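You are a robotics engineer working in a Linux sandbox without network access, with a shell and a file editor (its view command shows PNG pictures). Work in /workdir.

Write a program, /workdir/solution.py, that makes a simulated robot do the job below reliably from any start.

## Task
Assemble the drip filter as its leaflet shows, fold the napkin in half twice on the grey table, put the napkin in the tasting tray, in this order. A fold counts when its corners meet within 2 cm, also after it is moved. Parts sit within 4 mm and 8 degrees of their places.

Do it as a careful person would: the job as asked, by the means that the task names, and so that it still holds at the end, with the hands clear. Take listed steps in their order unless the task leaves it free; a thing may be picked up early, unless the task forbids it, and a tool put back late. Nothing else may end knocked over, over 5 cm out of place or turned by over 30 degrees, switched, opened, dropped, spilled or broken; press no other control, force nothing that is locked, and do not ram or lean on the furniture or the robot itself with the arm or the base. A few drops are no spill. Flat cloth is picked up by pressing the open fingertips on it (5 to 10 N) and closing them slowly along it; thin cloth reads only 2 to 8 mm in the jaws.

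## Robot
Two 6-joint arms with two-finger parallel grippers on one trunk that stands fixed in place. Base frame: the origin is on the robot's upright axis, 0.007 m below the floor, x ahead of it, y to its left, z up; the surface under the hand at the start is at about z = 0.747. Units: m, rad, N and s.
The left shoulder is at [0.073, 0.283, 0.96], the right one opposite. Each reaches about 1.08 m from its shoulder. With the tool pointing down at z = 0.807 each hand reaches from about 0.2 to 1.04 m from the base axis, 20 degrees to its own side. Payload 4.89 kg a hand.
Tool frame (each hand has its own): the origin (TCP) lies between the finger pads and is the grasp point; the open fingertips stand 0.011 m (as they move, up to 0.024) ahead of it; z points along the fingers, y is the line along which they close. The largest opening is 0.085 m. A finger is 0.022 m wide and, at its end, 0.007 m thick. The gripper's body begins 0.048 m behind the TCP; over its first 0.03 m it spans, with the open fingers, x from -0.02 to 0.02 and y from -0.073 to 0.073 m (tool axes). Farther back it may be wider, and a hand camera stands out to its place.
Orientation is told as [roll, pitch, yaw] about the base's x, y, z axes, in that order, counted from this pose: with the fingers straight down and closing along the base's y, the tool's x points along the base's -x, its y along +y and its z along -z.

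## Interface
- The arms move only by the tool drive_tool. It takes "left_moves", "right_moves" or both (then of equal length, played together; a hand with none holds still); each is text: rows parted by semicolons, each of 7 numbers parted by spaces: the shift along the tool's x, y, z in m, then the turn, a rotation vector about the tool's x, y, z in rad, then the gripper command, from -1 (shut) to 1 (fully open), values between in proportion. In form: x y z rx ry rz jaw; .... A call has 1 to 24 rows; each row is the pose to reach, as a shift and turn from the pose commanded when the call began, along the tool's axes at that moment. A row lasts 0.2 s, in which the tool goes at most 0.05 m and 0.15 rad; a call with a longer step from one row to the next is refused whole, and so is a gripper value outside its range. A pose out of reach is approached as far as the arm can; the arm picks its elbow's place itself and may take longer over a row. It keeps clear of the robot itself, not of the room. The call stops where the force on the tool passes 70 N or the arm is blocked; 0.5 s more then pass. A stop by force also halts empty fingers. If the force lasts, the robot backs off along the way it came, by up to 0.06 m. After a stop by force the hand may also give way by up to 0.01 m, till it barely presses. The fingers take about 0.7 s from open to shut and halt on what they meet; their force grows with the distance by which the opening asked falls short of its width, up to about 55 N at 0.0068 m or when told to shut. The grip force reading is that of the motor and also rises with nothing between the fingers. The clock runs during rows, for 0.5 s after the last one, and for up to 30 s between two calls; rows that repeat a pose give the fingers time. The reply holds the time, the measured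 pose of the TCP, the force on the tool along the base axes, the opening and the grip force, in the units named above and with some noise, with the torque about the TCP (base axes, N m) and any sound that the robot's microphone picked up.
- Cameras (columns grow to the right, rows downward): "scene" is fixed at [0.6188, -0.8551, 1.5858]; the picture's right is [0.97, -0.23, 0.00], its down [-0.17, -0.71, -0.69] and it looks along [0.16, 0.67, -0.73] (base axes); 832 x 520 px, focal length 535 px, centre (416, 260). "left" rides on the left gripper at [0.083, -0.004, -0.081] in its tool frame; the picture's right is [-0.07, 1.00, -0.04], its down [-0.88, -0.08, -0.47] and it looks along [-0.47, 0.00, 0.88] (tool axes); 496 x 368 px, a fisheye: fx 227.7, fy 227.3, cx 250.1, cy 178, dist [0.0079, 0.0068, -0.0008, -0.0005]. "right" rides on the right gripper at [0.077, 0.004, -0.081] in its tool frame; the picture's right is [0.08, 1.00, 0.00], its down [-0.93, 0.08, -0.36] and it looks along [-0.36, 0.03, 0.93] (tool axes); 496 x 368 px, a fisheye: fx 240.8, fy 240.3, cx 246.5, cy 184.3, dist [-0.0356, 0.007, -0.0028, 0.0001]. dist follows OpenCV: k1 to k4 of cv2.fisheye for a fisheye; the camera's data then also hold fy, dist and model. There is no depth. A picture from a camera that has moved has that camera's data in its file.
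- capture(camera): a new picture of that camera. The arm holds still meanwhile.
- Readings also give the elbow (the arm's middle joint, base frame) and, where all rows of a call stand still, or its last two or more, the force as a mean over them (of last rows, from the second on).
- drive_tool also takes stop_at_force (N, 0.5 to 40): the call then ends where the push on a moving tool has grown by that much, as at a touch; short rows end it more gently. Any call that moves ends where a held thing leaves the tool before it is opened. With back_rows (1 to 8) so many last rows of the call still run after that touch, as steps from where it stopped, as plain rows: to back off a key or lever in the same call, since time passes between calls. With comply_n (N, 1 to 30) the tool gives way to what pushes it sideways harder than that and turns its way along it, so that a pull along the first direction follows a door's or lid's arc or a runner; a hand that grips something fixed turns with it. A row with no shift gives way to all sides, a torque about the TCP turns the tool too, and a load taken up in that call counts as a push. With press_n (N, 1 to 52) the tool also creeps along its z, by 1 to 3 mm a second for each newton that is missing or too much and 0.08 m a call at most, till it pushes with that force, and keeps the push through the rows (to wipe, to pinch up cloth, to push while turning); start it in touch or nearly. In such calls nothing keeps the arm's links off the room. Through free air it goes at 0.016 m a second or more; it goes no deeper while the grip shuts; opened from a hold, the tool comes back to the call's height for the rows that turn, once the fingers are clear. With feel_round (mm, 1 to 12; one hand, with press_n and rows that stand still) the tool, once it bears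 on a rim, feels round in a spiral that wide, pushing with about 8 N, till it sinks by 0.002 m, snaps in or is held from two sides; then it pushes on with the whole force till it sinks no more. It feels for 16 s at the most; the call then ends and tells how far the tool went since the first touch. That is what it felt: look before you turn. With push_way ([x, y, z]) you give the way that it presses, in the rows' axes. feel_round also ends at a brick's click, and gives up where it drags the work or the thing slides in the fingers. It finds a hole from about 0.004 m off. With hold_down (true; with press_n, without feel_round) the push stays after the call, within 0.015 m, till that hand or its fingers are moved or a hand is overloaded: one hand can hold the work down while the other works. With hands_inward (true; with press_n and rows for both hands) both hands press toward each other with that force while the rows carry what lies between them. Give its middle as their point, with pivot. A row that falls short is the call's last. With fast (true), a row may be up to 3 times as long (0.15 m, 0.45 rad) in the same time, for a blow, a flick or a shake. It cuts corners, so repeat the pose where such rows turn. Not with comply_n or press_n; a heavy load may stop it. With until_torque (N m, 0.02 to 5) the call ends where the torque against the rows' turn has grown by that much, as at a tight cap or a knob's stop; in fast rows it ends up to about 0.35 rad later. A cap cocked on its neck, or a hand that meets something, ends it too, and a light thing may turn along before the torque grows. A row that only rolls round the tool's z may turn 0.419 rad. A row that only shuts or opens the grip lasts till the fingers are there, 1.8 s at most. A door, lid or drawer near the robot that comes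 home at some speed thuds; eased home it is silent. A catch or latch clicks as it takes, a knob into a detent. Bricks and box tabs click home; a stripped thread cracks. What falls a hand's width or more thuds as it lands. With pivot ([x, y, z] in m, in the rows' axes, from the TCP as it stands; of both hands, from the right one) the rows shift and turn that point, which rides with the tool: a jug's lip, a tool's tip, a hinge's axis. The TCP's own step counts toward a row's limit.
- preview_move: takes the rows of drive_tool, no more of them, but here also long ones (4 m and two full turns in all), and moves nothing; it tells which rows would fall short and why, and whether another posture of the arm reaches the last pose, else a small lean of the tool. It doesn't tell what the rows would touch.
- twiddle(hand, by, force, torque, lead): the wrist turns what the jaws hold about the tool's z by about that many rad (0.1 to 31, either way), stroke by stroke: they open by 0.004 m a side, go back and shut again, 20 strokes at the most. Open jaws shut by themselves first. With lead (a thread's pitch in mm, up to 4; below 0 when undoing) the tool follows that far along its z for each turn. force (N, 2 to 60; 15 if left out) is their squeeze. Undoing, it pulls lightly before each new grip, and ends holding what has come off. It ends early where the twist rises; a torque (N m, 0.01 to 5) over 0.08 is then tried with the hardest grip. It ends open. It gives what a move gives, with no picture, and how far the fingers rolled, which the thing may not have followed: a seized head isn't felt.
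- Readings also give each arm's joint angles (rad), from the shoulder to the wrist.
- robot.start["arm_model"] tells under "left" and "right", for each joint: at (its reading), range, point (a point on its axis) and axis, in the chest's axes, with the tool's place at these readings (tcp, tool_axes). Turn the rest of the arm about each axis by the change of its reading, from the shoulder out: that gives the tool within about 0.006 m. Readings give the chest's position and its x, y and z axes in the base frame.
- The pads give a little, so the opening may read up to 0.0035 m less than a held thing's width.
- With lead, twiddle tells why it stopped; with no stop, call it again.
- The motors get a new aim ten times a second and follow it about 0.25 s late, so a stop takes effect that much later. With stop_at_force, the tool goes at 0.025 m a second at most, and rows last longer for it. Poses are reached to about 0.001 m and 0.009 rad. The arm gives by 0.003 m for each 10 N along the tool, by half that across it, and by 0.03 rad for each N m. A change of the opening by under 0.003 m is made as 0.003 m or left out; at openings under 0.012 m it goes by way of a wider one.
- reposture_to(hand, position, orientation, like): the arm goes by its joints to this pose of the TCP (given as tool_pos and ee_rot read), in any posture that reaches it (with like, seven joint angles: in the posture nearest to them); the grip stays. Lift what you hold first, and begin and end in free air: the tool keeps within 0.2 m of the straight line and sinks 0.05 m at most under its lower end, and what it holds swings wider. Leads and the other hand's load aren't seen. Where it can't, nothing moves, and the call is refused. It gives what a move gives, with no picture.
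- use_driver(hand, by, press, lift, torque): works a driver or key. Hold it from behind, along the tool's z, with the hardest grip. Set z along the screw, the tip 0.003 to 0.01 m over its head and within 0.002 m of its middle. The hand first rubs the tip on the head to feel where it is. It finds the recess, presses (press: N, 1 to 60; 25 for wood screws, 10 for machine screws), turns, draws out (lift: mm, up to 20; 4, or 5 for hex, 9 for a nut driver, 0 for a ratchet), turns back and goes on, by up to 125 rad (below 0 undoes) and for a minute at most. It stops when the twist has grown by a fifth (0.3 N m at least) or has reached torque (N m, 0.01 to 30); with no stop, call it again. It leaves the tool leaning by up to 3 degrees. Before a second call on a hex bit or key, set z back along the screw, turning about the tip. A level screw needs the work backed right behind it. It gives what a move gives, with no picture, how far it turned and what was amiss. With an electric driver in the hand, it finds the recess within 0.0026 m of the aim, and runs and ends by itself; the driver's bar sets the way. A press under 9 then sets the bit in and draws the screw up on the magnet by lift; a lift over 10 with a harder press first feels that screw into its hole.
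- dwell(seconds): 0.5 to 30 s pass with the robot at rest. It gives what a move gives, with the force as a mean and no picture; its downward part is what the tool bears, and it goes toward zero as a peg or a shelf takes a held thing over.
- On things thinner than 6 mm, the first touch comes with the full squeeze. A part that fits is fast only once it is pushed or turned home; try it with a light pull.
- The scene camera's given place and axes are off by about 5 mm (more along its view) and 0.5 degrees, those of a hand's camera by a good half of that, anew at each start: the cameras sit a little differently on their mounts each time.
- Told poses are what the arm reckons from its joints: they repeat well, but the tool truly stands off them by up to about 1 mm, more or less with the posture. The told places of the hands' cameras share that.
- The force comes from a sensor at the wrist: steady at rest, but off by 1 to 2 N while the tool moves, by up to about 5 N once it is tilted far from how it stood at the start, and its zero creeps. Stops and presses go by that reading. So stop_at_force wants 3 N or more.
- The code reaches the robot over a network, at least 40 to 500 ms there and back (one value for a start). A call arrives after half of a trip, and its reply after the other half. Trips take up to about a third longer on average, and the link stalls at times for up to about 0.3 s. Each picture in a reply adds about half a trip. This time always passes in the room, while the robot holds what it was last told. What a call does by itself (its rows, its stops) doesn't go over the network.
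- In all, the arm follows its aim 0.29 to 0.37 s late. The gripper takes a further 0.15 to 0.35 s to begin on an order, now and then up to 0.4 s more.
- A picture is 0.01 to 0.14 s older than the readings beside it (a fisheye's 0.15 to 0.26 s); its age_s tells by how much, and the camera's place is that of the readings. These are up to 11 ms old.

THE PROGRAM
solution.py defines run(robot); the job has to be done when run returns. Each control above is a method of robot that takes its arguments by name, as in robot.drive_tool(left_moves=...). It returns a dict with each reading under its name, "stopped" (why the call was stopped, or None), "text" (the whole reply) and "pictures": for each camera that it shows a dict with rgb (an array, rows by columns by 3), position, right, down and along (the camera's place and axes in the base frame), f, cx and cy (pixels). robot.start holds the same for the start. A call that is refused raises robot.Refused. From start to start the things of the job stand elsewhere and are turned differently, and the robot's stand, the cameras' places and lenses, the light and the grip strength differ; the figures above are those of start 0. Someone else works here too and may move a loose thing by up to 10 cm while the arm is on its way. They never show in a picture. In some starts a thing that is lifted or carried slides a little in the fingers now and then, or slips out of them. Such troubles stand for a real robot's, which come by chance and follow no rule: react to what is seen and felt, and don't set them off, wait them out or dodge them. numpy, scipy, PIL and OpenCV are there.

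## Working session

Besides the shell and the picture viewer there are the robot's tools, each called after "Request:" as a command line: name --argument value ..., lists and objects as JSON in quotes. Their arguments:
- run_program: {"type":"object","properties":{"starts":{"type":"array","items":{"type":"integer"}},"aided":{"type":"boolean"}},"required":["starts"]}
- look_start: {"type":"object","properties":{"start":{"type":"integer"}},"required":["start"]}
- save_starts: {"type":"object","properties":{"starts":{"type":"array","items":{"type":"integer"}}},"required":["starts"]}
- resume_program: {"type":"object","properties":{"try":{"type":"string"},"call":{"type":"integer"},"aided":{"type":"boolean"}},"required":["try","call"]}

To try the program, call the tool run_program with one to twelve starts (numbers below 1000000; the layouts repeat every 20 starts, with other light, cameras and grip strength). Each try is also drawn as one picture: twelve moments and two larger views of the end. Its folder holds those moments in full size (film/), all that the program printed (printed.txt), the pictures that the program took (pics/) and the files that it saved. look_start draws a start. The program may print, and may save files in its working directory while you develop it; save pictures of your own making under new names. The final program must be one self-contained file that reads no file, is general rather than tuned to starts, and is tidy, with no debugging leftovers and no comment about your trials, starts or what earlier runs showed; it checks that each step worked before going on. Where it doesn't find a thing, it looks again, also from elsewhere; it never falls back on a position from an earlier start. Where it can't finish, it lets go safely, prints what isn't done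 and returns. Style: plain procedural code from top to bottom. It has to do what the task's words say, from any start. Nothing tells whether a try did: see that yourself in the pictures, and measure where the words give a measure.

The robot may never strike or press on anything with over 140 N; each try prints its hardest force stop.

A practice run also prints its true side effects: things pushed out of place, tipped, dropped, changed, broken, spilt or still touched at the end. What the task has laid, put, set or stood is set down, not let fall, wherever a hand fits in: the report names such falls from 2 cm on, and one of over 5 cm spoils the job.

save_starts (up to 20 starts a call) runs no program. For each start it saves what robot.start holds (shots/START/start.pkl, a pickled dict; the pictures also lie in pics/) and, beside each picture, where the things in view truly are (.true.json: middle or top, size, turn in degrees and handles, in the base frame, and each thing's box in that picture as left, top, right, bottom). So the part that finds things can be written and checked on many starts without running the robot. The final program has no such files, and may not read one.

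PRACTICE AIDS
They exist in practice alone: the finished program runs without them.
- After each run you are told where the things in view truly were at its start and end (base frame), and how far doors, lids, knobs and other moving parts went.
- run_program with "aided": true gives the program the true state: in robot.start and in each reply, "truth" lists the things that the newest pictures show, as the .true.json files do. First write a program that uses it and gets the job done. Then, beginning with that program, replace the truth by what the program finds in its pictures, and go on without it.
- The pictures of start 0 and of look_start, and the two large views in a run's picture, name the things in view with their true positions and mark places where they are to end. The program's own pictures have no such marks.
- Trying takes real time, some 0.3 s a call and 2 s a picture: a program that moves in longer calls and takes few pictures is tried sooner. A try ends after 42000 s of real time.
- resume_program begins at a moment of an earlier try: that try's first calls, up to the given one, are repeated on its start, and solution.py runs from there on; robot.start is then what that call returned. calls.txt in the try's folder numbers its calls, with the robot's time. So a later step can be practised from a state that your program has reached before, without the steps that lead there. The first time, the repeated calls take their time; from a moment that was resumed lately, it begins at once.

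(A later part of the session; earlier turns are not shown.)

```bash
cd /workdir && ls . src dev && wc -l src/*.py && cat build.sh && cat src/00_head.py src/10_motion.py
```

```text
.:
__pycache__
build.sh
dev
pics
runs
shots
solution.py
src
start0
tmp

dev:
base0.py
data.py
e1.py
e2.py
e3.py
e4.py
e5.py
e6.py
e7.py
mont.py
off.py
show.py
slides.py
sum.sh
tail.py

src:
00_head.py
10_motion.py
20_vision.py
30_assembly.py
50_main.py
   53 src/00_head.py
  201 src/10_motion.py
  326 src/20_vision.py
  304 src/30_assembly.py
   12 src/50_main.py
  896 total
#!/bin/bash
# ./build.sh [dev [experiment.py]]
cd /workdir
cat src/*.py > solution.py
[ -n "$1" ] && cat dev/tail.py >> solution.py
[ -n "$2" ] && cat $2 >> solution.py
python3 -m py_compile solution.py
"""Build the drip filter, fold the napkin twice, lay it in the tray.

Once the grey table is found, all places are in its frame: the origin is its front left corner,
x goes into its depth, y to the left (so the top lies at negative y) and z up from the top.
"""
import cv2
import numpy as np
from scipy.ndimage import maximum_filter1d
from scipy.optimize import least_squares
from scipy.spatial.transform import Rotation

HANDS = ("left", "right")
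UP = np.array([0.0, 0.0, 1.0])
FINGERS_DOWN = np.diag([-1.0, 1.0, -1.0])
WIDE_OPEN = 0.085

world = {}  # the robot, its newest readings and what has been found out so far


def need(condition, complaint):
    """Give up the job with this complaint unless the condition holds."""
    if not condition:
        raise RuntimeError(complaint)


def length(v):
    return np.linalg.norm(v, axis=-1)


def unit(v):
    return np.asarray(v, float) / np.maximum(length(v), 1e-9)[..., None]


def at(xy, z):
    return np.array([xy[0], xy[1], z], float)


def heading(angle):
    return np.stack([np.cos(angle), np.sin(angle)], -1)


def bearing(v):
    return np.arctan2(v[1], v[0])


def wrap(angle):
    return (angle + np.pi) % (2 * np.pi) - np.pi


def first(items):
    return items[0]


# ---------------------------------------------------------------- the arms

def to_table(point):
    return (np.asarray(point, float) - world["origin"]) @ world["axes"]


def tool_pose(hand):
    reply = world["reply"]
    turn = Rotation.from_euler("xyz", reply[hand + "_ee_rot"]).as_matrix() @ FINGERS_DOWN
    return to_table(reply[hand + "_tool_pos"]), world["axes"].T @ turn


def finger_gap(hand):
    return world["reply"][hand + "_finger_gap"]


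def attitude(yaw, lean=0.0):
    """Tool axes with level jaws; the fingers lean toward the yaw, the camera rides behind them."""
    return Rotation.from_euler("yz", [-lean, yaw]).as_matrix() @ FINGERS_DOWN


def tips_ahead(gap):
    """How far the fingertips stand ahead of the TCP at this opening."""
    return np.sqrt(0.057 ** 2 - (gap / 2 - 0.005) ** 2) - 0.0325


def shoulder(hand):
    return to_table(world["shoulders"][hand])


def arm_shape(hand, place, axes):
    """The arm's wrist, knuckle, forearm end and elbow, its spare reach and its last joint's angle."""
    side = 1.0 if hand == "left" else -1.0
    root = shoulder(hand)
    wrist = place - 0.242 * axes[:, 2]
    swing = bearing(wrist - root) + side * np.arcsin(min(1.0, 0.134 / length((wrist - root)[:2])))
    across = at(heading(swing + np.pi / 2), 0)
    link = unit(np.cross(across, axes[:, 2])) * -1
    knuckle = wrist - 0.1 * link
    forearm = knuckle + side * 0.134 * across
    span = length(forearm - root)
    line = (forearm - root) / span
    along = min(0.425, (0.425 ** 2 - 0.392 ** 2 + span ** 2) / (2 * span))
    elbow = root + along * line + np.sqrt(0.425 ** 2 - along ** 2) * np.cross(line, across)
    spin = np.arctan2(np.cross(link, axes[:, 0]) @ axes[:, 2], -link @ axes[:, 0])
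    return (wrist, knuckle, forearm, elbow), 0.817 - span, spin


def reaches(hand, place, axes):
    _, spare, spin = arm_shape(hand, place, axes)
    return spare > 0.012 and abs(spin) < 2.95


def arm_balls(hand, place, axes, gap):
    """Rows of centre and radius of balls that cover the hand, its camera and the forearm."""
    local = [(0, 0, -0.09, 0.042), (0, 0, -0.14, 0.045), (0, 0, -0.19, 0.045),
             (0.088, 0, -0.095, 0.034), (-0.055, 0, -0.13, 0.035)]
    for side in (1, -1):
        local += [(0, side * (gap / 2 + 0.002), tips_ahead(gap) - 0.011, 0.011),
                  (0, side * (gap / 2 + 0.011), -0.02, 0.016), (0, side * (gap / 4 + 0.033), -0.055, 0.022)]
    local = np.array(local)
    (wrist, knuckle, forearm, elbow), _, _ = arm_shape(hand, place, axes)
    arm = [(*wrist, 0.06), (*knuckle, 0.055), (*(knuckle + forearm) / 2, 0.045), (*forearm, 0.055)]
    arm += [(*(forearm + t * (elbow - forearm)), 0.05) for t in (0.2, 0.4, 0.6, 0.8)]
    return np.vstack([np.c_[place + local[:, :3] @ axes.T, local[:, 3]], arm])


def room_beside(balls, xy, radius, top):
    """The least distance from these balls to an upright cylinder on the table."""
    return np.min(np.hypot(np.maximum(length(balls[:, :2] - xy) - radius, 0), np.maximum(balls[:, 2] - top, 0))
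                  - balls[:, 3])


def room_left(balls, ignore=()):
    """The least distance from these balls to the things on the table, the leaflet and the next table's things."""
    x, y, z, radii = balls.T
    foot, inward = world["leaflet"]
    gaps = [np.hypot(np.maximum(0.02 - y, 0), np.maximum(z - 0.07, 0)),
            np.hypot(np.maximum(0.22 - y, 0), np.maximum(z - 0.16, 0)) + np.maximum(0.15 - x, 0),
            np.max([0.35 * z - 0.94 * (balls[:, :2] - foot) @ inward, z - 0.3, -0.63 - y], 0),
            np.where(radii > 0.03, z, 1.0)]
    return min([np.min(gaps - radii)] + [room_beside(balls, *thing) for name, thing in world["things"].items()
                                         if name not in ignore])


def send_rows(rows, **options):
    """Drive the hands through rows of (place, axes, gap)."""
    moves = {}
    for hand, poses in rows.items():
        origin, frame = tool_pose(hand)
        moves[hand + "_moves"] = "; ".join(
            " ".join("%.5f" % v for v in (*((place - origin) @ frame),
                                          *Rotation.from_matrix(frame.T @ axes).as_rotvec(),
                                          np.clip(2 * gap / WIDE_OPEN - 1, -1, 1)))
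            for place, axes, gap in poses)
        world["jaws"][hand] = poses[-1][2]
    world["reply"] = world["robot"].drive_tool(**moves, **options)
    return world["reply"]["stopped"]


def between(hand, start, end, share):
    """The pose this share of the way; the last joint turns the way round that its range allows."""
    place = start[0] + share * (end[0] - start[0])
    z = unit(start[1][:, 2] + share * (end[1][:, 2] - start[1][:, 2]))
    x = unit(start[1][:, 0] - z * (z @ start[1][:, 0]))
    axes = np.stack([x, np.cross(z, x), z], 1)
    spin = (1 - share) * arm_shape(hand, *start[:2])[2] + share * arm_shape(hand, *end[:2])[2]
    axes = axes @ Rotation.from_euler("z", arm_shape(hand, place, axes)[2] - spin).as_matrix()
    return place, axes, start[2] + share * (end[2] - start[2])


def travel(ways, step=0.045, **options):
    """Move the hands together through their lists of (place, axes, gap); None keeps a value."""
    now = {hand: (*tool_pose(hand), world["jaws"][hand]) for hand in ways}
    rows = {hand: [] for hand in ways}
    for stage in zip(*ways.values()):
        goal = {hand: [old if new is None else new for old, new in zip(now[hand], pose)]
                for hand, pose in zip(ways, stage)}
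        count = 1
        for hand in ways:
            turn = np.hypot(length(goal[hand][1][:, 2] - now[hand][1][:, 2]) * 1.2,
                            arm_shape(hand, *goal[hand][:2])[2] - arm_shape(hand, *now[hand][:2])[2])
            shift = length(goal[hand][0] - now[hand][0])
            count = max(count, int(np.ceil(max(shift / step, (turn + 2.5 * shift) / 0.135))))
        for hand in ways:
            rows[hand] += [between(hand, now[hand], goal[hand], (i + 1) / count) for i in range(count)]
        now = goal
    total = len(rows[hand])
    for chunk in np.array_split(np.arange(total), -(-total // 22)):
        stopped = send_rows({hand: [rows[hand][i] for i in chunk] for hand in ways}, **options)
        if stopped:
            return stopped
    return None


def move(hand, place=None, axes=None, gap=None, **options):
    return travel({hand: [(place, axes, gap)]}, **options)


def feel_down(hand, place):
    """Sink till something is touched at or up to 5 mm under this place. Tells how far above it that was."""
    for _ in range(3):
        before = tool_pose(hand)[0][2]
        move(hand, place - 0.005 * UP, stop_at_force=3.5, step=0.003)
        height = tool_pose(hand)[0][2]
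        if height < place[2] + 0.0015 or height > before - 0.0006:
            break
    return height - place[2]


def work_fingers(hand, gap):
    """Open or close to this gap while the fingertips stay where they are."""
    place, axes = tool_pose(hand)
    now = finger_gap(hand)
    gaps = np.linspace(now, gap, max(2, int(abs(gap - now) / 0.004) + 1))[1:]
    send_rows({hand: [(place + axes[:, 2] * (tips_ahead(now) - tips_ahead(g)), axes, g) for g in gaps]})


def pull_into_reach(hand, place, axes):
    """The place, drawn toward the shoulder as far as the arm needs."""
    place = np.array(place, float)
    while arm_shape(hand, place, axes)[1] < 0.015:
        place[:2] += 0.005 * unit((shoulder(hand) - place)[:2])
    return place


def fly(hand, place, axes, gap=None, load=np.zeros((0, 4))):
    """Go to a pose over everything in between. A load (balls in the tool frame) is carried slowly and low."""
    start, end = (*tool_pose(hand), world["jaws"][hand]), (place, axes, world["jaws"][hand] if gap is None else gap)
    count = 2 + int(length((place - start[0])[:2]) / 0.02 + length(axes[:, 0] - start[1][:, 0]) / 0.2)
    poses = [between(hand, start, end, share) for share in np.linspace(0, 1, count)]
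    lowest = max(min(start[0][2], place[2]), 0 if len(load) or count < 4 else 0.125)
    heights = []
    for xy, frame, jaws in poses:
        options = []
        for height in np.arange(lowest, max(lowest + 0.01, 0.3), 0.012):
            point = pull_into_reach(hand, at(xy, height), frame)
            room = room_left(np.vstack([arm_balls(hand, point, frame, jaws), np.c_[point + load[:, :3] @ frame.T, load[:, 3]]]))
            options.append((room - 0.1 * height, height))
            if room > (0.006 if len(load) else 0.015):
                break
        heights.append(max(options)[1])
    heights = maximum_filter1d([start[0][2], *heights, place[2]], 3)[1:-1]
    heights = np.minimum(np.maximum.accumulate(heights), np.maximum.accumulate(heights[::-1])[::-1])
    way = [(pull_into_reach(hand, at(xy, height), frame), frame, jaws) for (xy, frame, jaws), height in zip(poses, heights)]
    bends = [pose for pose, bend in zip(way, np.r_[1, np.diff(heights, 2), 1]) if bend]
    stopped = travel({hand: bends + [end]}, step=0.028 if len(load) else 0.045)
    need(len(load) or length(tool_pose(hand)[0] - place) < 0.02, "the %s arm was held up: %s" % (hand, stopped))


def park(hand):
    """Draw the hand back beside the table's front, out of the other one's way."""
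    place = to_table(world["shoulders"][hand] * (1, 1.15, 1) + (0.4, 0, 0.1))
    if length(tool_pose(hand)[0] - place) > 0.02:
        fly(hand, place, world["axes"].T @ attitude(0), WIDE_OPEN)


def other(hand):
    return HANDS[hand == "left"]
```

```bash
cd /workdir && cat src/20_vision.py
```

```text
# ---------------------------------------------------------------- pictures

def look(hand):
    """A picture from this hand's camera, with the hand's pose, all in the base frame."""
    picture = dict(world["robot"].capture(camera=hand)["pictures"][hand])
    place, axes = tool_pose(hand)
    picture.update(hand=hand, tcp=world["origin"] + world["axes"] @ place, tool=world["axes"] @ axes,
                   gap=finger_gap(hand), log=np.log(picture["rgb"].astype(np.float32) + 8))
    return picture


def camera_pose(picture):
    """The camera's place and axes, with the error of its mount taken out."""
    mount = world["mounts"][picture["hand"]]
    axes = world["axes"].T @ np.stack([picture["right"], picture["down"], picture["along"]], 1)
    return to_table(picture["position"]) + axes @ mount[:3], axes @ Rotation.from_rotvec(mount[3:]).as_matrix()


def project(picture, points):
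    place, axes = camera_pose(picture)
    local = (points - place) @ axes
    off_axis = np.maximum(length(local[..., :2]), 1e-9)
    angle = np.arctan2(off_axis, local[..., 2])
    bent = angle * np.polyval([*picture["dist"][::-1], 1.0], angle ** 2)
    return local[..., :2] * (bent / off_axis)[..., None] * (picture["f"], picture["fy"]) + (picture["cx"], picture["cy"])


def in_view(picture, points):
    """Which points lie inside the picture and aren't hidden by the camera's own gripper."""
    rows, columns = picture["rgb"].shape[:2]
    off = project(picture, points) - (columns / 2, rows / 2)
    seen = (abs(off[..., 0]) < columns / 2 - 3) & (abs(off[..., 1]) < rows / 2 - 3) & (length(off) < 0.49 * columns)
    tcp, tool = to_table(picture["tcp"]), world["axes"].T @ picture["tool"]
    eye, local = (camera_pose(picture)[0] - tcp) @ tool, (points - tcp) @ tool
    for face in (0.014, 0.0, -0.014):
        share = (eye[0] - face) / np.maximum(eye[0] - local[..., 0], 1e-6)
        y, z = (eye[k] + share * (local[..., k] - eye[k]) for k in (1, 2))
        behind = tips_ahead(picture["gap"]) + 0.003 - z
        outward = abs(y) - picture["gap"] / 2
        seen &= ~((share < 1) & (behind > 0) & (outward < np.minimum(0.012 + 0.6 * behind, 0.05))
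                  & ((outward > -0.004) | (behind > 0.05)))
    return seen


def sample(image, pixels):
    flat = pixels.reshape(-1, pixels.shape[-2], 2).astype(np.float32)
    values = cv2.remap(image, flat[..., 0], flat[..., 1], cv2.INTER_LINEAR, borderMode=cv2.BORDER_REPLICATE)
    return values.reshape(pixels.shape[:-1] + image.shape[2:])


def level_grid(low, high, step, z=0.0):
    """Points of a level rectangle; rows run along x, columns along y."""
    x, y = np.meshgrid(np.arange(low[0], high[0], step), np.arange(low[1], high[1], step), indexing="ij")
    return np.stack([x, y, np.full_like(x, z)], -1)


def plan_view(picture, grid):
    """The logarithm of the colour at the points of a level grid, and which of them are seen."""
    rows, columns = grid.shape[:2]
    step = grid[1, 0, 0] - grid[0, 0, 0]
    sparse = level_grid(grid[0, 0] - 2.5 * step, grid[-1, -1] + 8 * step, 4 * step, grid[0, 0, 2])
    layers = np.dstack([project(picture, sparse), in_view(picture, sparse)]).astype(np.float32)
    layers = cv2.resize(layers, None, fx=4, fy=4)[4:4 + rows, 4:4 + columns]
    return sample(picture["log"], layers[..., :2]), layers[..., 2] > 0.8


def blur(image, sigma):
    return cv2.GaussianBlur(image.astype(np.float32), (0, 0), sigma)


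def best_line(evidence, grid, angles, low, high):
    """Direction of the normal and distance from the origin of the line that gathers the most evidence."""
    xy, weights = grid[evidence != 0][:, :2], evidence[evidence != 0]
    bins = int((high - low) / 0.001)
    votes = np.array([np.histogram(xy @ heading(a), bins, (low, high), weights=weights)[0] for a in angles])
    votes = cv2.GaussianBlur(votes, (0, 1), 2.5)
    i, j = np.unravel_index(votes.argmax(), votes.shape)
    return angles[i], low + (j + 0.5) * (high - low) / bins, votes[i, j] * (grid[1, 0, 0] - grid[0, 0, 0]) ** 2 / 0.001


# ---------------------------------------------------------------- the grey table and the leaflet

def fit_table(pictures):
    """Put the frame on the corner between the front edge and the dark seam to the next table."""
    world["origin"], world["axes"] = at((0, 0), world["origin"][2]), np.eye(3)
    grid = level_grid((0.35, -0.55), (1.1, 0.75), 0.002)
    views = [plan_view(picture, grid) for picture in pictures]
    rise = sum(seen * np.clip(np.gradient(blur(view[..., 2], 1.0), axis=0), -0.12, 0.12) / 0.12 for view, seen in views)
    yaw, front, edge = best_line(rise * (grid[..., 1] < 0.1), grid, np.arange(-0.5, 0.5, 0.003), 0.35, 0.85)
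    depth = grid[..., :2] @ heading(yaw) - front
    dark = sum(seen * np.clip(cv2.morphologyEx(blur(view[..., 1], 0.7), cv2.MORPH_BLACKHAT, np.ones((1, 11))) - 0.08, 0, 0.25)
               for view, seen in views) / 0.25
    _, side, seam = best_line(dark * (depth > 0.01) * (depth < 0.38), grid,
                              yaw + np.pi / 2 + np.arange(-0.002, 0.0021, 0.002), -0.1, 0.65)
    world["axes"] = Rotation.from_euler("z", yaw).as_matrix()
    world["origin"] = world["origin"] + world["axes"] @ (front, side - 0.003, 0)
    return min(edge, seam) > 0.0004


def find_leaflet(pictures):
    """The leaflet's foot: the first long step up in brightness behind the working area."""
    grid = level_grid((0.3, -0.6), (0.6, -0.02), 0.002)
    rise = np.zeros(grid.shape[:2])
    for picture in pictures:
        view, seen = plan_view(picture, grid)
        red = cv2.morphologyEx(blur(view[..., 0], 0.7), cv2.MORPH_CLOSE, np.ones((7, 1)))
        rise += seen * np.clip(np.gradient(red, axis=0), -0.05, 0.05)
    angle, distance, _ = best_line(rise, grid - (0, -0.3, 0), np.arange(-0.3, 0.3, 0.005), 0.33, 0.57)
    world["leaflet"] = (heading(angle) * distance + (0, -0.3), heading(angle))


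# ---------------------------------------------------------------- the napkin and the tray by their colours

TRAY_RIM, TRAY_FLOOR = 0.028, 0.005


def tint_view(picture, grid):
    """A plan view in which the grey table's colour is zero, and what of it is seen."""
    view, seen = plan_view(picture, level_grid((0.01, -0.94), (0.5, -0.01), 0.006))
    warmth = view[seen] @ (1, 0, -1)
    grey = np.median(view[seen][warmth < np.percentile(warmth, 25) + 0.06], 0)
    view, seen = plan_view(picture, grid)
    return view - grey, seen


def largest_patch(mask):
    """The largest connected patch of a mask, with its holes filled."""
    outlines = cv2.findContours(np.uint8(mask), cv2.RETR_EXTERNAL, cv2.CHAIN_APPROX_NONE)[0]
    patch = np.zeros(mask.shape, np.uint8)
    if outlines:
        cv2.drawContours(patch, [max(outlines, key=cv2.contourArea)], 0, 1, -1)
    return patch > 0


def morph(mask, operation, size):
    return cv2.morphologyEx(np.uint8(mask), operation, cv2.getStructuringElement(cv2.MORPH_ELLIPSE, (size, size))) > 0


def note_patch(name, points, top):
    """Enter a flat thing among the obstacles as a set of small cylinders."""
    cells = np.unique(np.round(points[:, :2] / 0.02), axis=0) * 0.02
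    world["things"][name] = (cells[:, None], 0.008, top)


def find_heap(pictures):
    """Note where the crumpled napkin lies."""
    grid = level_grid((0.0, -0.75), (0.5, -0.2), 0.002, 0.01)
    views = [tint_view(picture, grid) for picture in pictures]
    votes = sum(seen * np.sign(view @ (1, -1, 0) - 0.38) for view, seen in views)
    heap = largest_patch(morph(morph(votes > 0, cv2.MORPH_CLOSE, 9), cv2.MORPH_OPEN, 9))
    need(heap.sum() > 1500, "the napkin isn't to be seen")
    note_patch("napkin", grid[heap], 0.04)


def find_tray(picture):
    """Note the middle, yaw and size of the tray's rim, in a picture from above it. Tells whether it was found."""
    grid = level_grid((-0.02, -0.95), (0.5, -0.55), 0.001, TRAY_RIM)
    view, seen = tint_view(picture, grid)
    view = blur(view, 1.0)
    eye = camera_pose(picture)[0]
    beyond = eye + (grid - eye) * eye[2] / (eye[2] - TRAY_RIM)
    cloth = morph(morph(view @ (1, -1, 0) > 0.42, cv2.MORPH_OPEN, 15), cv2.MORPH_DILATE, 15)
    wood = seen & (view @ (1, 0, -1) > 0.16) & ~cloth & (beyond[..., 0] > 0.004) & (beyond[..., 1] > -0.943)
    points = grid[largest_patch(morph(wood, cv2.MORPH_OPEN, 21))]
    if len(points) < 20000:
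        return False
    middle, size, angle = cv2.minAreaRect(np.float32(points[:, :2]))
    world["tray"] = (np.array(middle), wrap(4 * np.radians(angle)) / 4, min(size))
    note_patch("tray", points, TRAY_RIM)
    return max(size) < 1.15 * min(size)


# ---------------------------------------------------------------- finding the filter's parts

# In the leaflet's order, at the kit's nominal size: outer radius, height, height of the foot in the
# finished stack, and the circular edges (radius, height) by which each part is known.
PARTS = {
    "coaster": dict(radius=0.043, height=0.013, foot=0.0, edges=[(0.043, 0.0122), (0.0337, 0.0112)]),
    "glass": dict(radius=0.032, height=0.078, foot=0.006,
                  edges=[(0.032, 0.078), (0.0285, 0.078), (0.032, 0.001), (0.032, 0.0135)]),
    "plate": dict(radius=0.040, height=0.017, foot=0.0785, edges=[(0.040, 0.0163), (0.037, 0.0163), (0.0295, 0.0105)]),
    "cup": dict(radius=0.0275, height=0.050, foot=0.0862, edges=[(0.0277, 0.050), (0.0243, 0.050)]),
    "press": dict(radius=0.023, height=0.040, foot=0.088, edges=[(0.0232, 0.003), (0.0062, 0.039)]),
    "lid": dict(radius=0.029, height=0.028, foot=0.130, edges=[(0.0275, 0.0103), (0.029, 0.008), (0.0086, 0.026)]),
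}
ROUND = np.c_[heading(np.linspace(0, 2 * np.pi, 72, endpoint=False)), np.zeros(72)]


def edge_field(picture, grid):
    """Edge directions as doubled angles, with a strength that levels off just above the picture's grain."""
    view, seen = plan_view(picture, grid)
    dx, dy = np.gradient(blur(view, 0.8), axis=(0, 1))
    power = (dx ** 2 + dy ** 2).sum(-1)
    weight = seen / (power + (3 * np.median(power[seen]) if seen.any() else 0) + 1e-6)
    return np.float32((dx ** 2 - dy ** 2).sum(-1) * weight), np.float32((2 * dx * dy).sum(-1) * weight), np.float32(seen)


def part_score(picture, name, grid, scale):
    """Maps of how well the part's edges show (0 to 1) if it stood at each grid point, and how much of it is in view."""
    step = grid[1, 0, 0] - grid[0, 0, 0]
    matches, shares = [], []
    for radius, height in np.array(PARTS[name]["edges"]) * scale:
        cosine, sine, seen = edge_field(picture, grid + UP * height)
        span = int(radius / step) + 3
        x, y = np.mgrid[-span:span + 1, -span:span + 1]
        ring = np.exp(-(np.hypot(x, y) - radius / step) ** 2 / 0.5)
        ring, twice = ring / ring.sum(), 2 * np.arctan2(y, x)
        shares.append(cv2.filter2D(seen, -1, ring))
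        match = cv2.filter2D(cosine, -1, ring * np.cos(twice)) + cv2.filter2D(sine, -1, ring * np.sin(twice))
        matches.append(np.maximum(match, 0) / np.maximum(shares[-1], 0.45))
    return np.exp(np.mean(np.log(np.array(matches) + 0.1), 0)) - 0.1, np.mean(shares, 0)


def tint_share(pictures, grid, mix, least, most):
    """In what share of the views a mix of the colour channels lies this far above the table's."""
    total, weight = 0.0, 0.2
    for picture in pictures:
        view, seen = plan_view(picture, grid + 0.012 * UP)
        if seen.any():
            tint = blur(view @ mix, 2.5)
            tint -= np.median(tint[seen])
            total, weight = total + (seen & (tint > least) & (tint < most)), weight + seen
    return blur(total / weight, 0.015 / (grid[1, 0, 0] - grid[0, 0, 0]))


def joint_score(pictures, name, grid, scale):
    """The part's score over several views, which may disagree by a few millimetres."""
    total, weight = 0.0, 0.3
    for picture in pictures:
        score, share = part_score(picture, name, grid, scale)
        total, weight = total + cv2.dilate(score, np.ones((3, 3))) * share ** 2, weight + share ** 2
    score = blur(total / weight, 0.8)
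    if name == "glass":
        return score * tint_share(pictures, grid, (-1.3, 2, -0.7), 0.035, 0.3)
    red = tint_share(pictures, grid, (1, -1, 0), 0.12, np.inf)
    return score * ((red > 0.4) == (name == "coaster"))


def edge_strength(pictures, name, feet, scale=None, axes=np.eye(3)):
    """For each trial place of the part's foot, the contrast across its edges."""
    edges = np.array(PARTS[name]["edges"]) * (scale or world["scale"])
    outline = (edges[:, 0, None, None] * ROUND + edges[:, 1, None, None] * UP) @ axes.T
    total = np.zeros(len(feet))
    for picture in pictures:
        pixels = project(picture, feet[:, None, None] + outline)
        normal = unit(np.roll(pixels, 1, 2) - np.roll(pixels, -1, 2))[..., ::-1] * (0.6, -0.6)
        contrast = length(sample(picture["log"], pixels + normal) - sample(picture["log"], pixels - normal))
        total += (np.sqrt(contrast) * in_view(picture, feet.mean(0) + outline) * edges[:, :1]).sum((1, 2))
    return total


def refine(pictures, name, foot, span=0.003):
    """The best place of the part's foot near this one, at the same height."""
    for step in (span / 5, span / 20):
        feet = foot + level_grid((-5, -5), (5.5, 5.5), 1).reshape(-1, 3) * step
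        foot = feet[edge_strength(pictures, name, feet).argmax()]
    return foot


def spot(picture, name, near, within):
    """Where the part stands, if within this distance of a place, and how well it shows there."""
    reach = within + 1.3 * PARTS[name]["radius"]
    grid = level_grid(near[:2] - reach, near[:2] + reach, 0.0008, near[2])
    score = part_score(picture, name, grid, world["scale"])[0] * (length(grid - near) <= within)
    return refine([picture], name, grid.reshape(-1, 3)[score.argmax()], 0.002), score.max()


def search_area():
    """A grid over the table's left part, and where on it a part can stand."""
    grid = level_grid((-0.03, -0.62), (0.54, 0.05), 0.0012)
    foot, inward = world["leaflet"]
    return grid, (grid[..., 0] > 0.005) & (grid[..., 1] < 0) & ((grid[..., :2] - foot) @ inward < -0.015)


def kit_scale(pictures):
    """The size of this kit, from the coaster: the round, red-brown thing."""
    grid, free = search_area()
    score = sum(joint_score(pictures, "coaster", grid[::2, ::2], scale) for scale in (0.95, 1.05))
    near = grid[::2, ::2].reshape(-1, 3)[(score * free[::2, ::2]).argmax()]
    grid = level_grid(near[:2] - 0.06, near[:2] + 0.06, 0.001)
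    return max(np.arange(0.86, 1.16, 0.01),
               key=lambda scale: sum(part_score(picture, "coaster", grid, scale)[0].max() for picture in pictures))


def find_parts(pictures, names):
    """Give each of these parts its own place on the table, the clearest first; also tell how well each shows."""
    grid, free = search_area()
    if "coaster" not in names:
        free &= length(grid - world["feet"]["coaster"]) > 0.055
    maps = {name: joint_score(pictures, name, grid, world["scale"]) * free for name in names}
    feet, scores = {}, {}
    while maps:
        name = max(maps, key=lambda n: maps[n].max())
        score = maps.pop(name)
        feet[name], scores[name] = grid.reshape(-1, 3)[score.argmax()], score.max()
        for other in maps:
            maps[other] *= length(grid - feet[name]) > 0.9 * (PARTS[name]["radius"] + PARTS[other]["radius"])
    return feet, scores


def calibrate(pictures, feet):
    """Fit the cameras' mounts and the kit's scale so that all views agree on where the parts stand."""
    names = list(feet)
    for span in (0.007, 0.002):
        sights = []
        for picture in pictures:
            for i, name in enumerate(names):
                rim = UP * PARTS[name]["edges"][0][1] * world["scale"]
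                ray = feet[name] + rim - camera_pose(picture)[0]
                if unit(ray)[2] < -0.55 and in_view(picture, feet[name] + rim + PARTS[name]["radius"] * ROUND).mean() > 0.8:
                    sights.append((picture, i, rim, project(picture, refine([picture], name, feet[name], span) + rim)))

        def misfit(values):
            world["mounts"] = dict(zip(HANDS, values[:12].reshape(2, 6)))
            errors = [project(picture, at(values[12 + 2 * i:], 0) + rim) - pixel for picture, i, rim, pixel in sights]
            return np.concatenate(errors + [values[:12] / np.tile([0.008] * 3 + [0.016] * 3, 2)])

        guess = np.concatenate([world["mounts"][hand] for hand in HANDS] + [feet[name][:2] for name in names])
        values = least_squares(misfit, guess, loss="soft_l1", f_scale=0.4, x_scale=0.001).x
        misfit(values)
        feet = {name: at(values[12 + 2 * i:], 0) for i, name in enumerate(names)}
        world["scale"] = max(world["scale"] + np.arange(-0.03, 0.03, 0.003),
                             key=lambda s: sum(edge_strength(pictures, n, feet[n][None], s)[0] for n in names))
    return feet
```

```bash
cd /workdir && cat src/30_assembly.py src/50_main.py
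```

```text
# ---------------------------------------------------------------- looking over the table

def view_from(hand, xy, height, yaw, lean=0.0):
    """A picture from as near to this pose as the hand gets."""
    axes = attitude(yaw, lean)
    place = pull_into_reach(hand, at(xy, height), axes)
    while place[2] < 0.3 and room_left(arm_balls(hand, place, axes, WIDE_OPEN)) < 0.015:
        place = pull_into_reach(hand, place + (-0.005, 0, 0.015), axes)
    spin = arm_shape(hand, place, axes)[2]
    park(other(hand))
    fly(hand, place, axes @ Rotation.from_euler("z", spin - np.clip(spin, -2.9, 2.9)).as_matrix(), WIDE_OPEN)
    return look(hand)


def find_table():
    """Find the table's edges by sight and its height by touch."""
    for ahead in (0.68, 0.75, 0.6):
        travel({hand: [(to_table((ahead, y, 1.1)), world["axes"].T @ attitude(0, -0.15), WIDE_OPEN)]
                for hand, y in zip(HANDS, (0.22, -0.38))})
        pictures = [look(hand) for hand in HANDS]
        if fit_table(pictures):
            break
    else:
        need(False, "the grey table isn't to be seen")
    grid = level_grid((0.0, -0.7), (0.25, -0.42), 0.002)
    view, seen = tint_view(pictures[1], grid)
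    bare = seen & (abs(blur(view, 1.5) @ (1, 0, -1)) < 0.12) & (abs(blur(view, 1.5) - blur(view, 8))[..., 0] < 0.08)
    room = cv2.distanceTransform(np.pad(np.uint8(bare), 1), cv2.DIST_L2, 3)[1:-1, 1:-1]
    xy = grid.reshape(-1, 3)[room.argmax()]
    move("right", at(xy, 0.055), attitude(0), 0.0)
    need(feel_down("right", at(xy, -0.005)) > 0, "the table top wasn't felt")
    world["origin"] = world["origin"] + UP * (tool_pose("right")[0][2] - tips_ahead(0) + 0.0005)
    move("right", at(xy, 0.12))
    fit_table(pictures)
    return pictures


def survey_views():
    return [view_from(*view) for view in (
        ("right", (0.27, -0.5), 0.17, 0.0), ("right", (0.31, -0.3), 0.17, 1.5), ("right", (0.27, -0.26), 0.17, 2.9, -0.3),
        ("left", (0.19, -0.34), 0.17, 0.0), ("left", (0.19, -0.12), 0.17, 0.0), ("left", (0.31, -0.18), 0.17, -1.5),
        ("left", (0.2, -0.2), 0.17, -2.7))]


def look_for_tray():
    need(any(find_tray(view_from("right", *view)) for view in (
        ((0.22, -0.8), 0.27, 0.0), ((0.2, -0.74), 0.3, 1.5), ((0.2, -0.8), 0.3, -1.5))), "the tray isn't to be seen")


def note_part(name, foot):
    world["feet"][name] = foot
    world["things"][name] = (foot[:2], PARTS[name]["radius"] * world["scale"], foot[2] + PARTS[name]["height"] * world["scale"])


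def survey():
    """Find the table and everything on it."""
    overview = find_table()
    look_for_tray()
    pictures = survey_views()
    find_leaflet(overview + pictures)
    find_heap(overview + pictures)
    world["scale"] = kit_scale(pictures)
    feet, _ = find_parts(pictures, list(PARTS))
    for name, foot in calibrate(pictures, feet).items():
        note_part(name, foot)


def search_again():
    """Look over the table again for every part that has nothing stacked on it."""
    if len(world["stacked"]) == 1:
        world["stacked"] = []
    names = [name for name in PARTS if name not in world["stacked"]]
    for _ in range(2):
        pictures = survey_views()
        feet, scores = find_parts(pictures, names)
        missing = [name for name in names if scores[name] < (0.06 if name == "glass" else 0.22)]
        if not missing:
            break
    need(not missing, "not to be seen standing on the table: " + ", ".join(missing))
    for name in names:
        note_part(name, refine(pictures, name, feet[name]))


# ---------------------------------------------------------------- handling the filter's parts

# How each part is held, at the kit's nominal size: the width between the pads, how far the grip
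# lies beside the part's axis (where a rim is pinched), the heights of the gripped face's top and
# of the fingertips, and the play that the fingers have on each side when they come and go.
GRIPS = {
    "coaster": [dict(width=0.012, aside=0.037, top=0.012, tips=0.006, play=0.006)],
    "glass": [dict(width=0.064, aside=0.0, top=0.078, tips=0.046, play=0.008)],
    "plate": [dict(width=0.080, aside=0.0, top=0.0165, tips=0.003, play=0.008),
              dict(width=0.0045, aside=0.0377, top=0.0165, tips=0.012, play=0.005)],
    "cup": [dict(width=0.055, aside=0.0, top=0.050, tips=0.020, play=0.008)],
    "press": [dict(width=0.0135, aside=0.0, top=0.040, tips=0.030, play=0.006)],
    "lid": [dict(width=0.018, aside=0.0, top=0.028, tips=0.014, play=0.008)],
}


def grip_offset(grip, axes):
    """From the part's foot to the TCP of a hand that holds it with these axes."""
    sine, cosine, depth = abs(axes[2, 0]) + 1e-6, -axes[2, 2], grip["top"] - grip["tips"]
    if grip["aside"]:
        forward = 0.011 * cosine - (min(depth / sine, 0.022) * cosine - depth * sine / cosine) / 2
    else:
        forward = (depth - 0.011 * sine) / 2 * sine / cosine + 0.004 * sine
    return (at(forward * unit(axes[:2, 2]), grip["tips"] + 0.011 * sine)
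            + axes @ (0, grip["aside"], -tips_ahead(grip["width"])))


def best_yaw(hand, name, foot, grip):
    """The merit of the roomiest way for this hand to hold the part there with this grip, and the tool's axes."""
    outward, best = bearing(foot - shoulder(hand)), (-np.inf, None)
    for turn in np.arange(-3, 3.1, 0.2):
        axes = attitude(outward + turn, grip["lean"])
        place = foot + grip_offset(grip, axes)
        if reaches(hand, place, axes) and reaches(hand, place + 0.025 * UP, axes):
            room = room_left(arm_balls(hand, place, axes, grip["free"]), [name] + world["stacked"] * bool(foot[2]))
            merit = 40 * min(room, 0.012) + 100 * min(room, 0.002) - 2 * abs(grip["lean"]) - 0.02 * abs(turn)
            best = max(best, (merit, axes), key=first)
    return best


def best_grip(hand, name, most_lean):
    """The merit of the most upright and roomy grip by which this hand can take the part, and that grip."""
    fitting = [grip for grip in GRIPS[name] if grip["width"] * world["scale"] < WIDE_OPEN - 0.003]
    sized = {key: value * world["scale"] for key, value in fitting[world["missed"].count(name) % len(fitting)].items()}
    sized.update(hand=hand, free=min(sized["width"] + 2 * sized["play"], WIDE_OPEN))
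    best = (-np.inf, None)
    for lean in sorted(np.arange(-most_lean, most_lean + 0.01, 0.08), key=abs):
        for aside in {sized["aside"], -sized["aside"]} if best[0] < 0.6 - 2 * abs(lean) else ():
            grip = dict(sized, lean=lean, aside=aside)
            merit, grip["axes"] = best_yaw(hand, name, world["feet"][name], grip)
            best = max(best, (merit, grip), key=first)
    return best


def sight(hand, name):
    """Look for the part near where it is thought to stand, and note its place. Tells whether it is there."""
    foot, score = spot(look(hand), name, world["feet"][name], 0.015)
    print(name, "seen %.1f %.2f" % (1000 * length(foot - world["feet"][name]), score))
    if score < (0.2 if name == "glass" else 0.35):
        return False
    note_part(name, foot)
    return True


def holds(grip):
    return finger_gap(grip["hand"]) > max(grip["width"] - 0.0038, 0.0008)


def clear_above(name, grip):
    """How far the hand rises from its grip till the fingertips are well above the part."""
    return UP * (PARTS[name]["height"] * world["scale"] - grip["tips"] + 0.025)


def let_go(name, grip):
    """Open the fingers, in the cup only by a little, and rise clear of the part."""
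    hand = grip["hand"]
    place, axes = tool_pose(hand)
    move(hand, place + UP * (0.004 if name == "press" and place[2] > 0.1 else 0.001))
    work_fingers(hand, grip["width"] + 0.003 if name == "press" else grip["free"])
    risen = place + clear_above(name, grip)
    travel({hand: [(risen - 0.015 * UP, None, None), (pull_into_reach(hand, risen, axes), None, None)]}, step=0.015)
    move(hand, gap=max(grip["free"], 0.06))


def take(name, grip):
    """Grip the part that the hand hovers over. Tells the way from its foot to the TCP, or None if that failed."""
    hand, foot = grip["hand"], world["feet"][name]
    place = foot + grip_offset(grip, grip["axes"])
    move(hand, gap=grip["free"])
    move(hand, place + clear_above(name, grip) - 0.018 * UP, grip["axes"])
    if grip["aside"]:
        high = feel_down(hand, place)
        move(hand, tool_pose(hand)[0] + 0.0008 * UP)
    else:
        high = feel_down(hand, place + 0.005 * UP) + 0.005
    if high < 0.003:
        work_fingers(hand, grip["width"])
        move(hand, gap=max(grip["width"] - 0.0065, 0))
        if holds(grip):
            place, axes = tool_pose(hand)
            if grip["aside"]:
                return place - spot(look(hand), name, foot, 0.008)[0]
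            return place - foot - axes[:, 1] * ((place - foot) @ axes[:, 1])
    world["missed"].append(name)
    let_go(name, grip)
    return None


def seat(name, grip, offset, target, axes):
    """Lower the held part onto the target; where it stops on a rim, try places round about."""
    hand, tries = grip["hand"], []
    shifts = [radius * heading(bearing(axes[:, 0]) + turn * np.pi / 3) for radius in (0.0014, 0.0028) for turn in (0, 3, 1, 4, 2, 5)]
    for shift in [(0, 0)] + shifts + [None]:
        back_to_best = shift is None or (tries and np.ptp([high for high, _ in tries]) > 0.0025)
        place = min(tries, key=first)[1] if back_to_best else target + offset + at(shift, 0)
        if tries:
            move(hand, tool_pose(hand)[0] + 0.008 * UP)
        move(hand, at(place, tool_pose(hand)[0][2]), axes)
        if not holds(grip):
            return
        tries.append((feel_down(hand, place), place))
        print("%s %.1f" % ("HIGH" if target[2] else "put", 1000 * tries[-1][0]))
        if back_to_best or tries[-1][0] < 0.0025 or not target[2] or not holds(grip):
            return


def bring(name, grip, target):
    """Take the part and stand it on the target. Tells whether its place is known afterward."""
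    hand, axes = grip["hand"], grip["axes"]
    park(other(hand))
    hover = world["feet"][name] + grip_offset(dict(grip, aside=0), axes) + clear_above(name, grip)
    fly(hand, pull_into_reach(hand, hover, axes), axes, max(grip["free"], 0.06))
    if not sight(hand, name):
        return False
    offset = take(name, grip)
    if offset is None:
        return sight(hand, name)
    del world["things"][name]
    load = np.c_[(PARTS[name]["radius"] * world["scale"] * ROUND[::9] - offset) @ axes, np.full(8, 0.004)]
    axes = best_yaw(hand, name, target, grip)[1]
    offset = axes @ grip["axes"].T @ offset
    move(hand, tool_pose(hand)[0] + (0.055 if name == "press" and world["feet"][name][2] else 0.012) * UP, step=0.008)
    if holds(grip):
        fly(hand, target + offset + UP * (0.07 if name == "press" and target[2] else 0.02), axes, load=load)
    stack_stands = True
    if holds(grip) and target[2]:
        picture = look(hand)
        stack_stands = any(spot(picture, below, world["feet"][below], 0.004)[1] > 0.2 for below in world["stacked"])
    if holds(grip) and not stack_stands:
        target = world["feet"][name]
        axes, offset = grip["axes"], grip["axes"] @ axes.T @ offset
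        fly(hand, target + offset + 0.02 * UP, axes, load=load)
    if holds(grip):
        seat(name, grip, offset, target, axes)
    foot = tool_pose(hand)[0] - tool_pose(hand)[1] @ axes.T @ offset
    note_part(name, at(foot, target[2] * (length((foot - target)[:2]) < 0.03)))
    let_go(name, grip)
    if name == "press" and world["feet"][name][2]:
        axes = attitude(bearing(foot - shoulder(hand)) - 2.4)
        fly(hand, at(foot, PARTS["lid"]["foot"] + 0.06) - 0.07 * axes[:, 0], axes)
    return stack_stands and sight(hand, name)


def free_spot(name, hands, site):
    """A clear place on the table that these hands reach upright, near to where the part stands."""
    best = (-np.inf, None)
    for foot in level_grid((0.06, -0.56), (0.34, -0.06), 0.02).reshape(-1, 3):
        if all(reaches(hand, at(foot, 0.13), attitude(0)) for hand in hands):
            room = min(room_left(np.array([[*foot, 0.0]]), [name]), length(foot[:2] - site) - 0.06)
            best = max(best, (min(room, 0.075) - 0.03 * length(foot - world["feet"][name]), foot), key=first)
    need(best[0] > PARTS[name]["radius"], "there is no room to put the %s down" % name)
    return best[1]


def choose_site():
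    """The hand that builds and the place for the stack that leaves the arms the most room for the napkin."""
    balls = []
    for hand, y in zip(HANDS, (-0.3, -0.62)):
        for x in (0.04, 0.18, 0.32):
            outward = bearing((x, y) - shoulder(hand)[:2])
            lean = next((l for l in np.arange(0, 0.9, 0.05) if reaches(hand, at((x, y), 0.03), attitude(outward, l))), 0.9)
            balls.append(arm_balls(hand, at((x, y), 0.025), attitude(outward, lean), 0.04))
    balls, options = np.vstack(balls), []
    for hand, low, high in (("left", (0.06, -0.12), (0.46, -0.055)), ("right", (0.3, -0.89), (0.55, -0.72))):
        for foot in level_grid(low, high, 0.01).reshape(-1, 3):
            disc = np.c_[foot + 0.046 * ROUND[::6], np.zeros(12)]
            if reaches(hand, at(foot, 0.21), attitude(0)) and room_left(disc, PARTS) > 0.02:
                crowd = sum(length(foot - world["feet"][name]) < 0.11 for name in list(PARTS)[1:])
                options.append((min(room_beside(balls, foot[:2], 0.045, 0.175), 0.06) - 0.01 * crowd
                                - 0.02 * length(foot - world["feet"]["coaster"]) - 0.03 * (hand == "right"), hand, foot[:2]))
    need(options, "there is no free place for the filter")
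    return max(options, key=first)[1:]


def assemble():
    """Stack the parts in the leaflet's order; one that is in the way, far off or badly seated is first put aside."""
    builder, site = choose_site()
    print(builder, site)
    for _ in range(20):
        name, *later = list(PARTS)[len(world["stacked"]):]
        target = at(site, PARTS[name]["foot"] * world["scale"])
        in_the_way = [n for n in later if name == "coaster" and length(world["feet"][n] - target) < 0.06 + PARTS[n]["radius"]]
        merit, grip = best_grip(builder, name, 0 if name == "press" else 0.16)
        if in_the_way or merit < -0.5 or world["feet"][name][2]:
            moved = (in_the_way + [name])[0]
            merit, grip = max((best_grip(hand, moved, 0.8) for hand in (builder, other(builder))),
                              key=lambda option: option[0] + 0.15 * bool(option[1] and option[1]["hand"] == builder))
            need(merit > -3, "the %s is out of reach" % moved)
            known = bring(moved, grip, free_spot(moved, {grip["hand"], builder}, site))
        else:
            known = bring(name, grip, target)
        if not known:
            search_again()
        elif length(world["feet"][name] - target) < (0.008 if name == "coaster" else 0.003):
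            world["stacked"].append(name)
            if not later:
                return
            site = site + (world["feet"][name][:2] - site) * {"glass": 0.5, "press": 0}.get(name, 1)
    need(False, "the %s won't go into its place" % name)


# ---------------------------------------------------------------- the job

def run(robot):
    start = robot.start
    world.clear()
    world.update(robot=robot, reply=start, origin=np.array([0, 0, 0.745]), axes=np.eye(3), scale=1.0,
                 jaws={hand: start[hand + "_finger_gap"] for hand in HANDS},
                 shoulders={hand: np.add(start["arm_model"][hand]["point"][0], start["chest position"]) for hand in HANDS},
                 mounts={hand: np.zeros(6) for hand in HANDS}, things={}, feet={}, stacked=[], missed=[],
                 leaflet=(np.array([0.42, 0.0]), np.array([1.0, 0.0])))
    survey()
    assemble()
```

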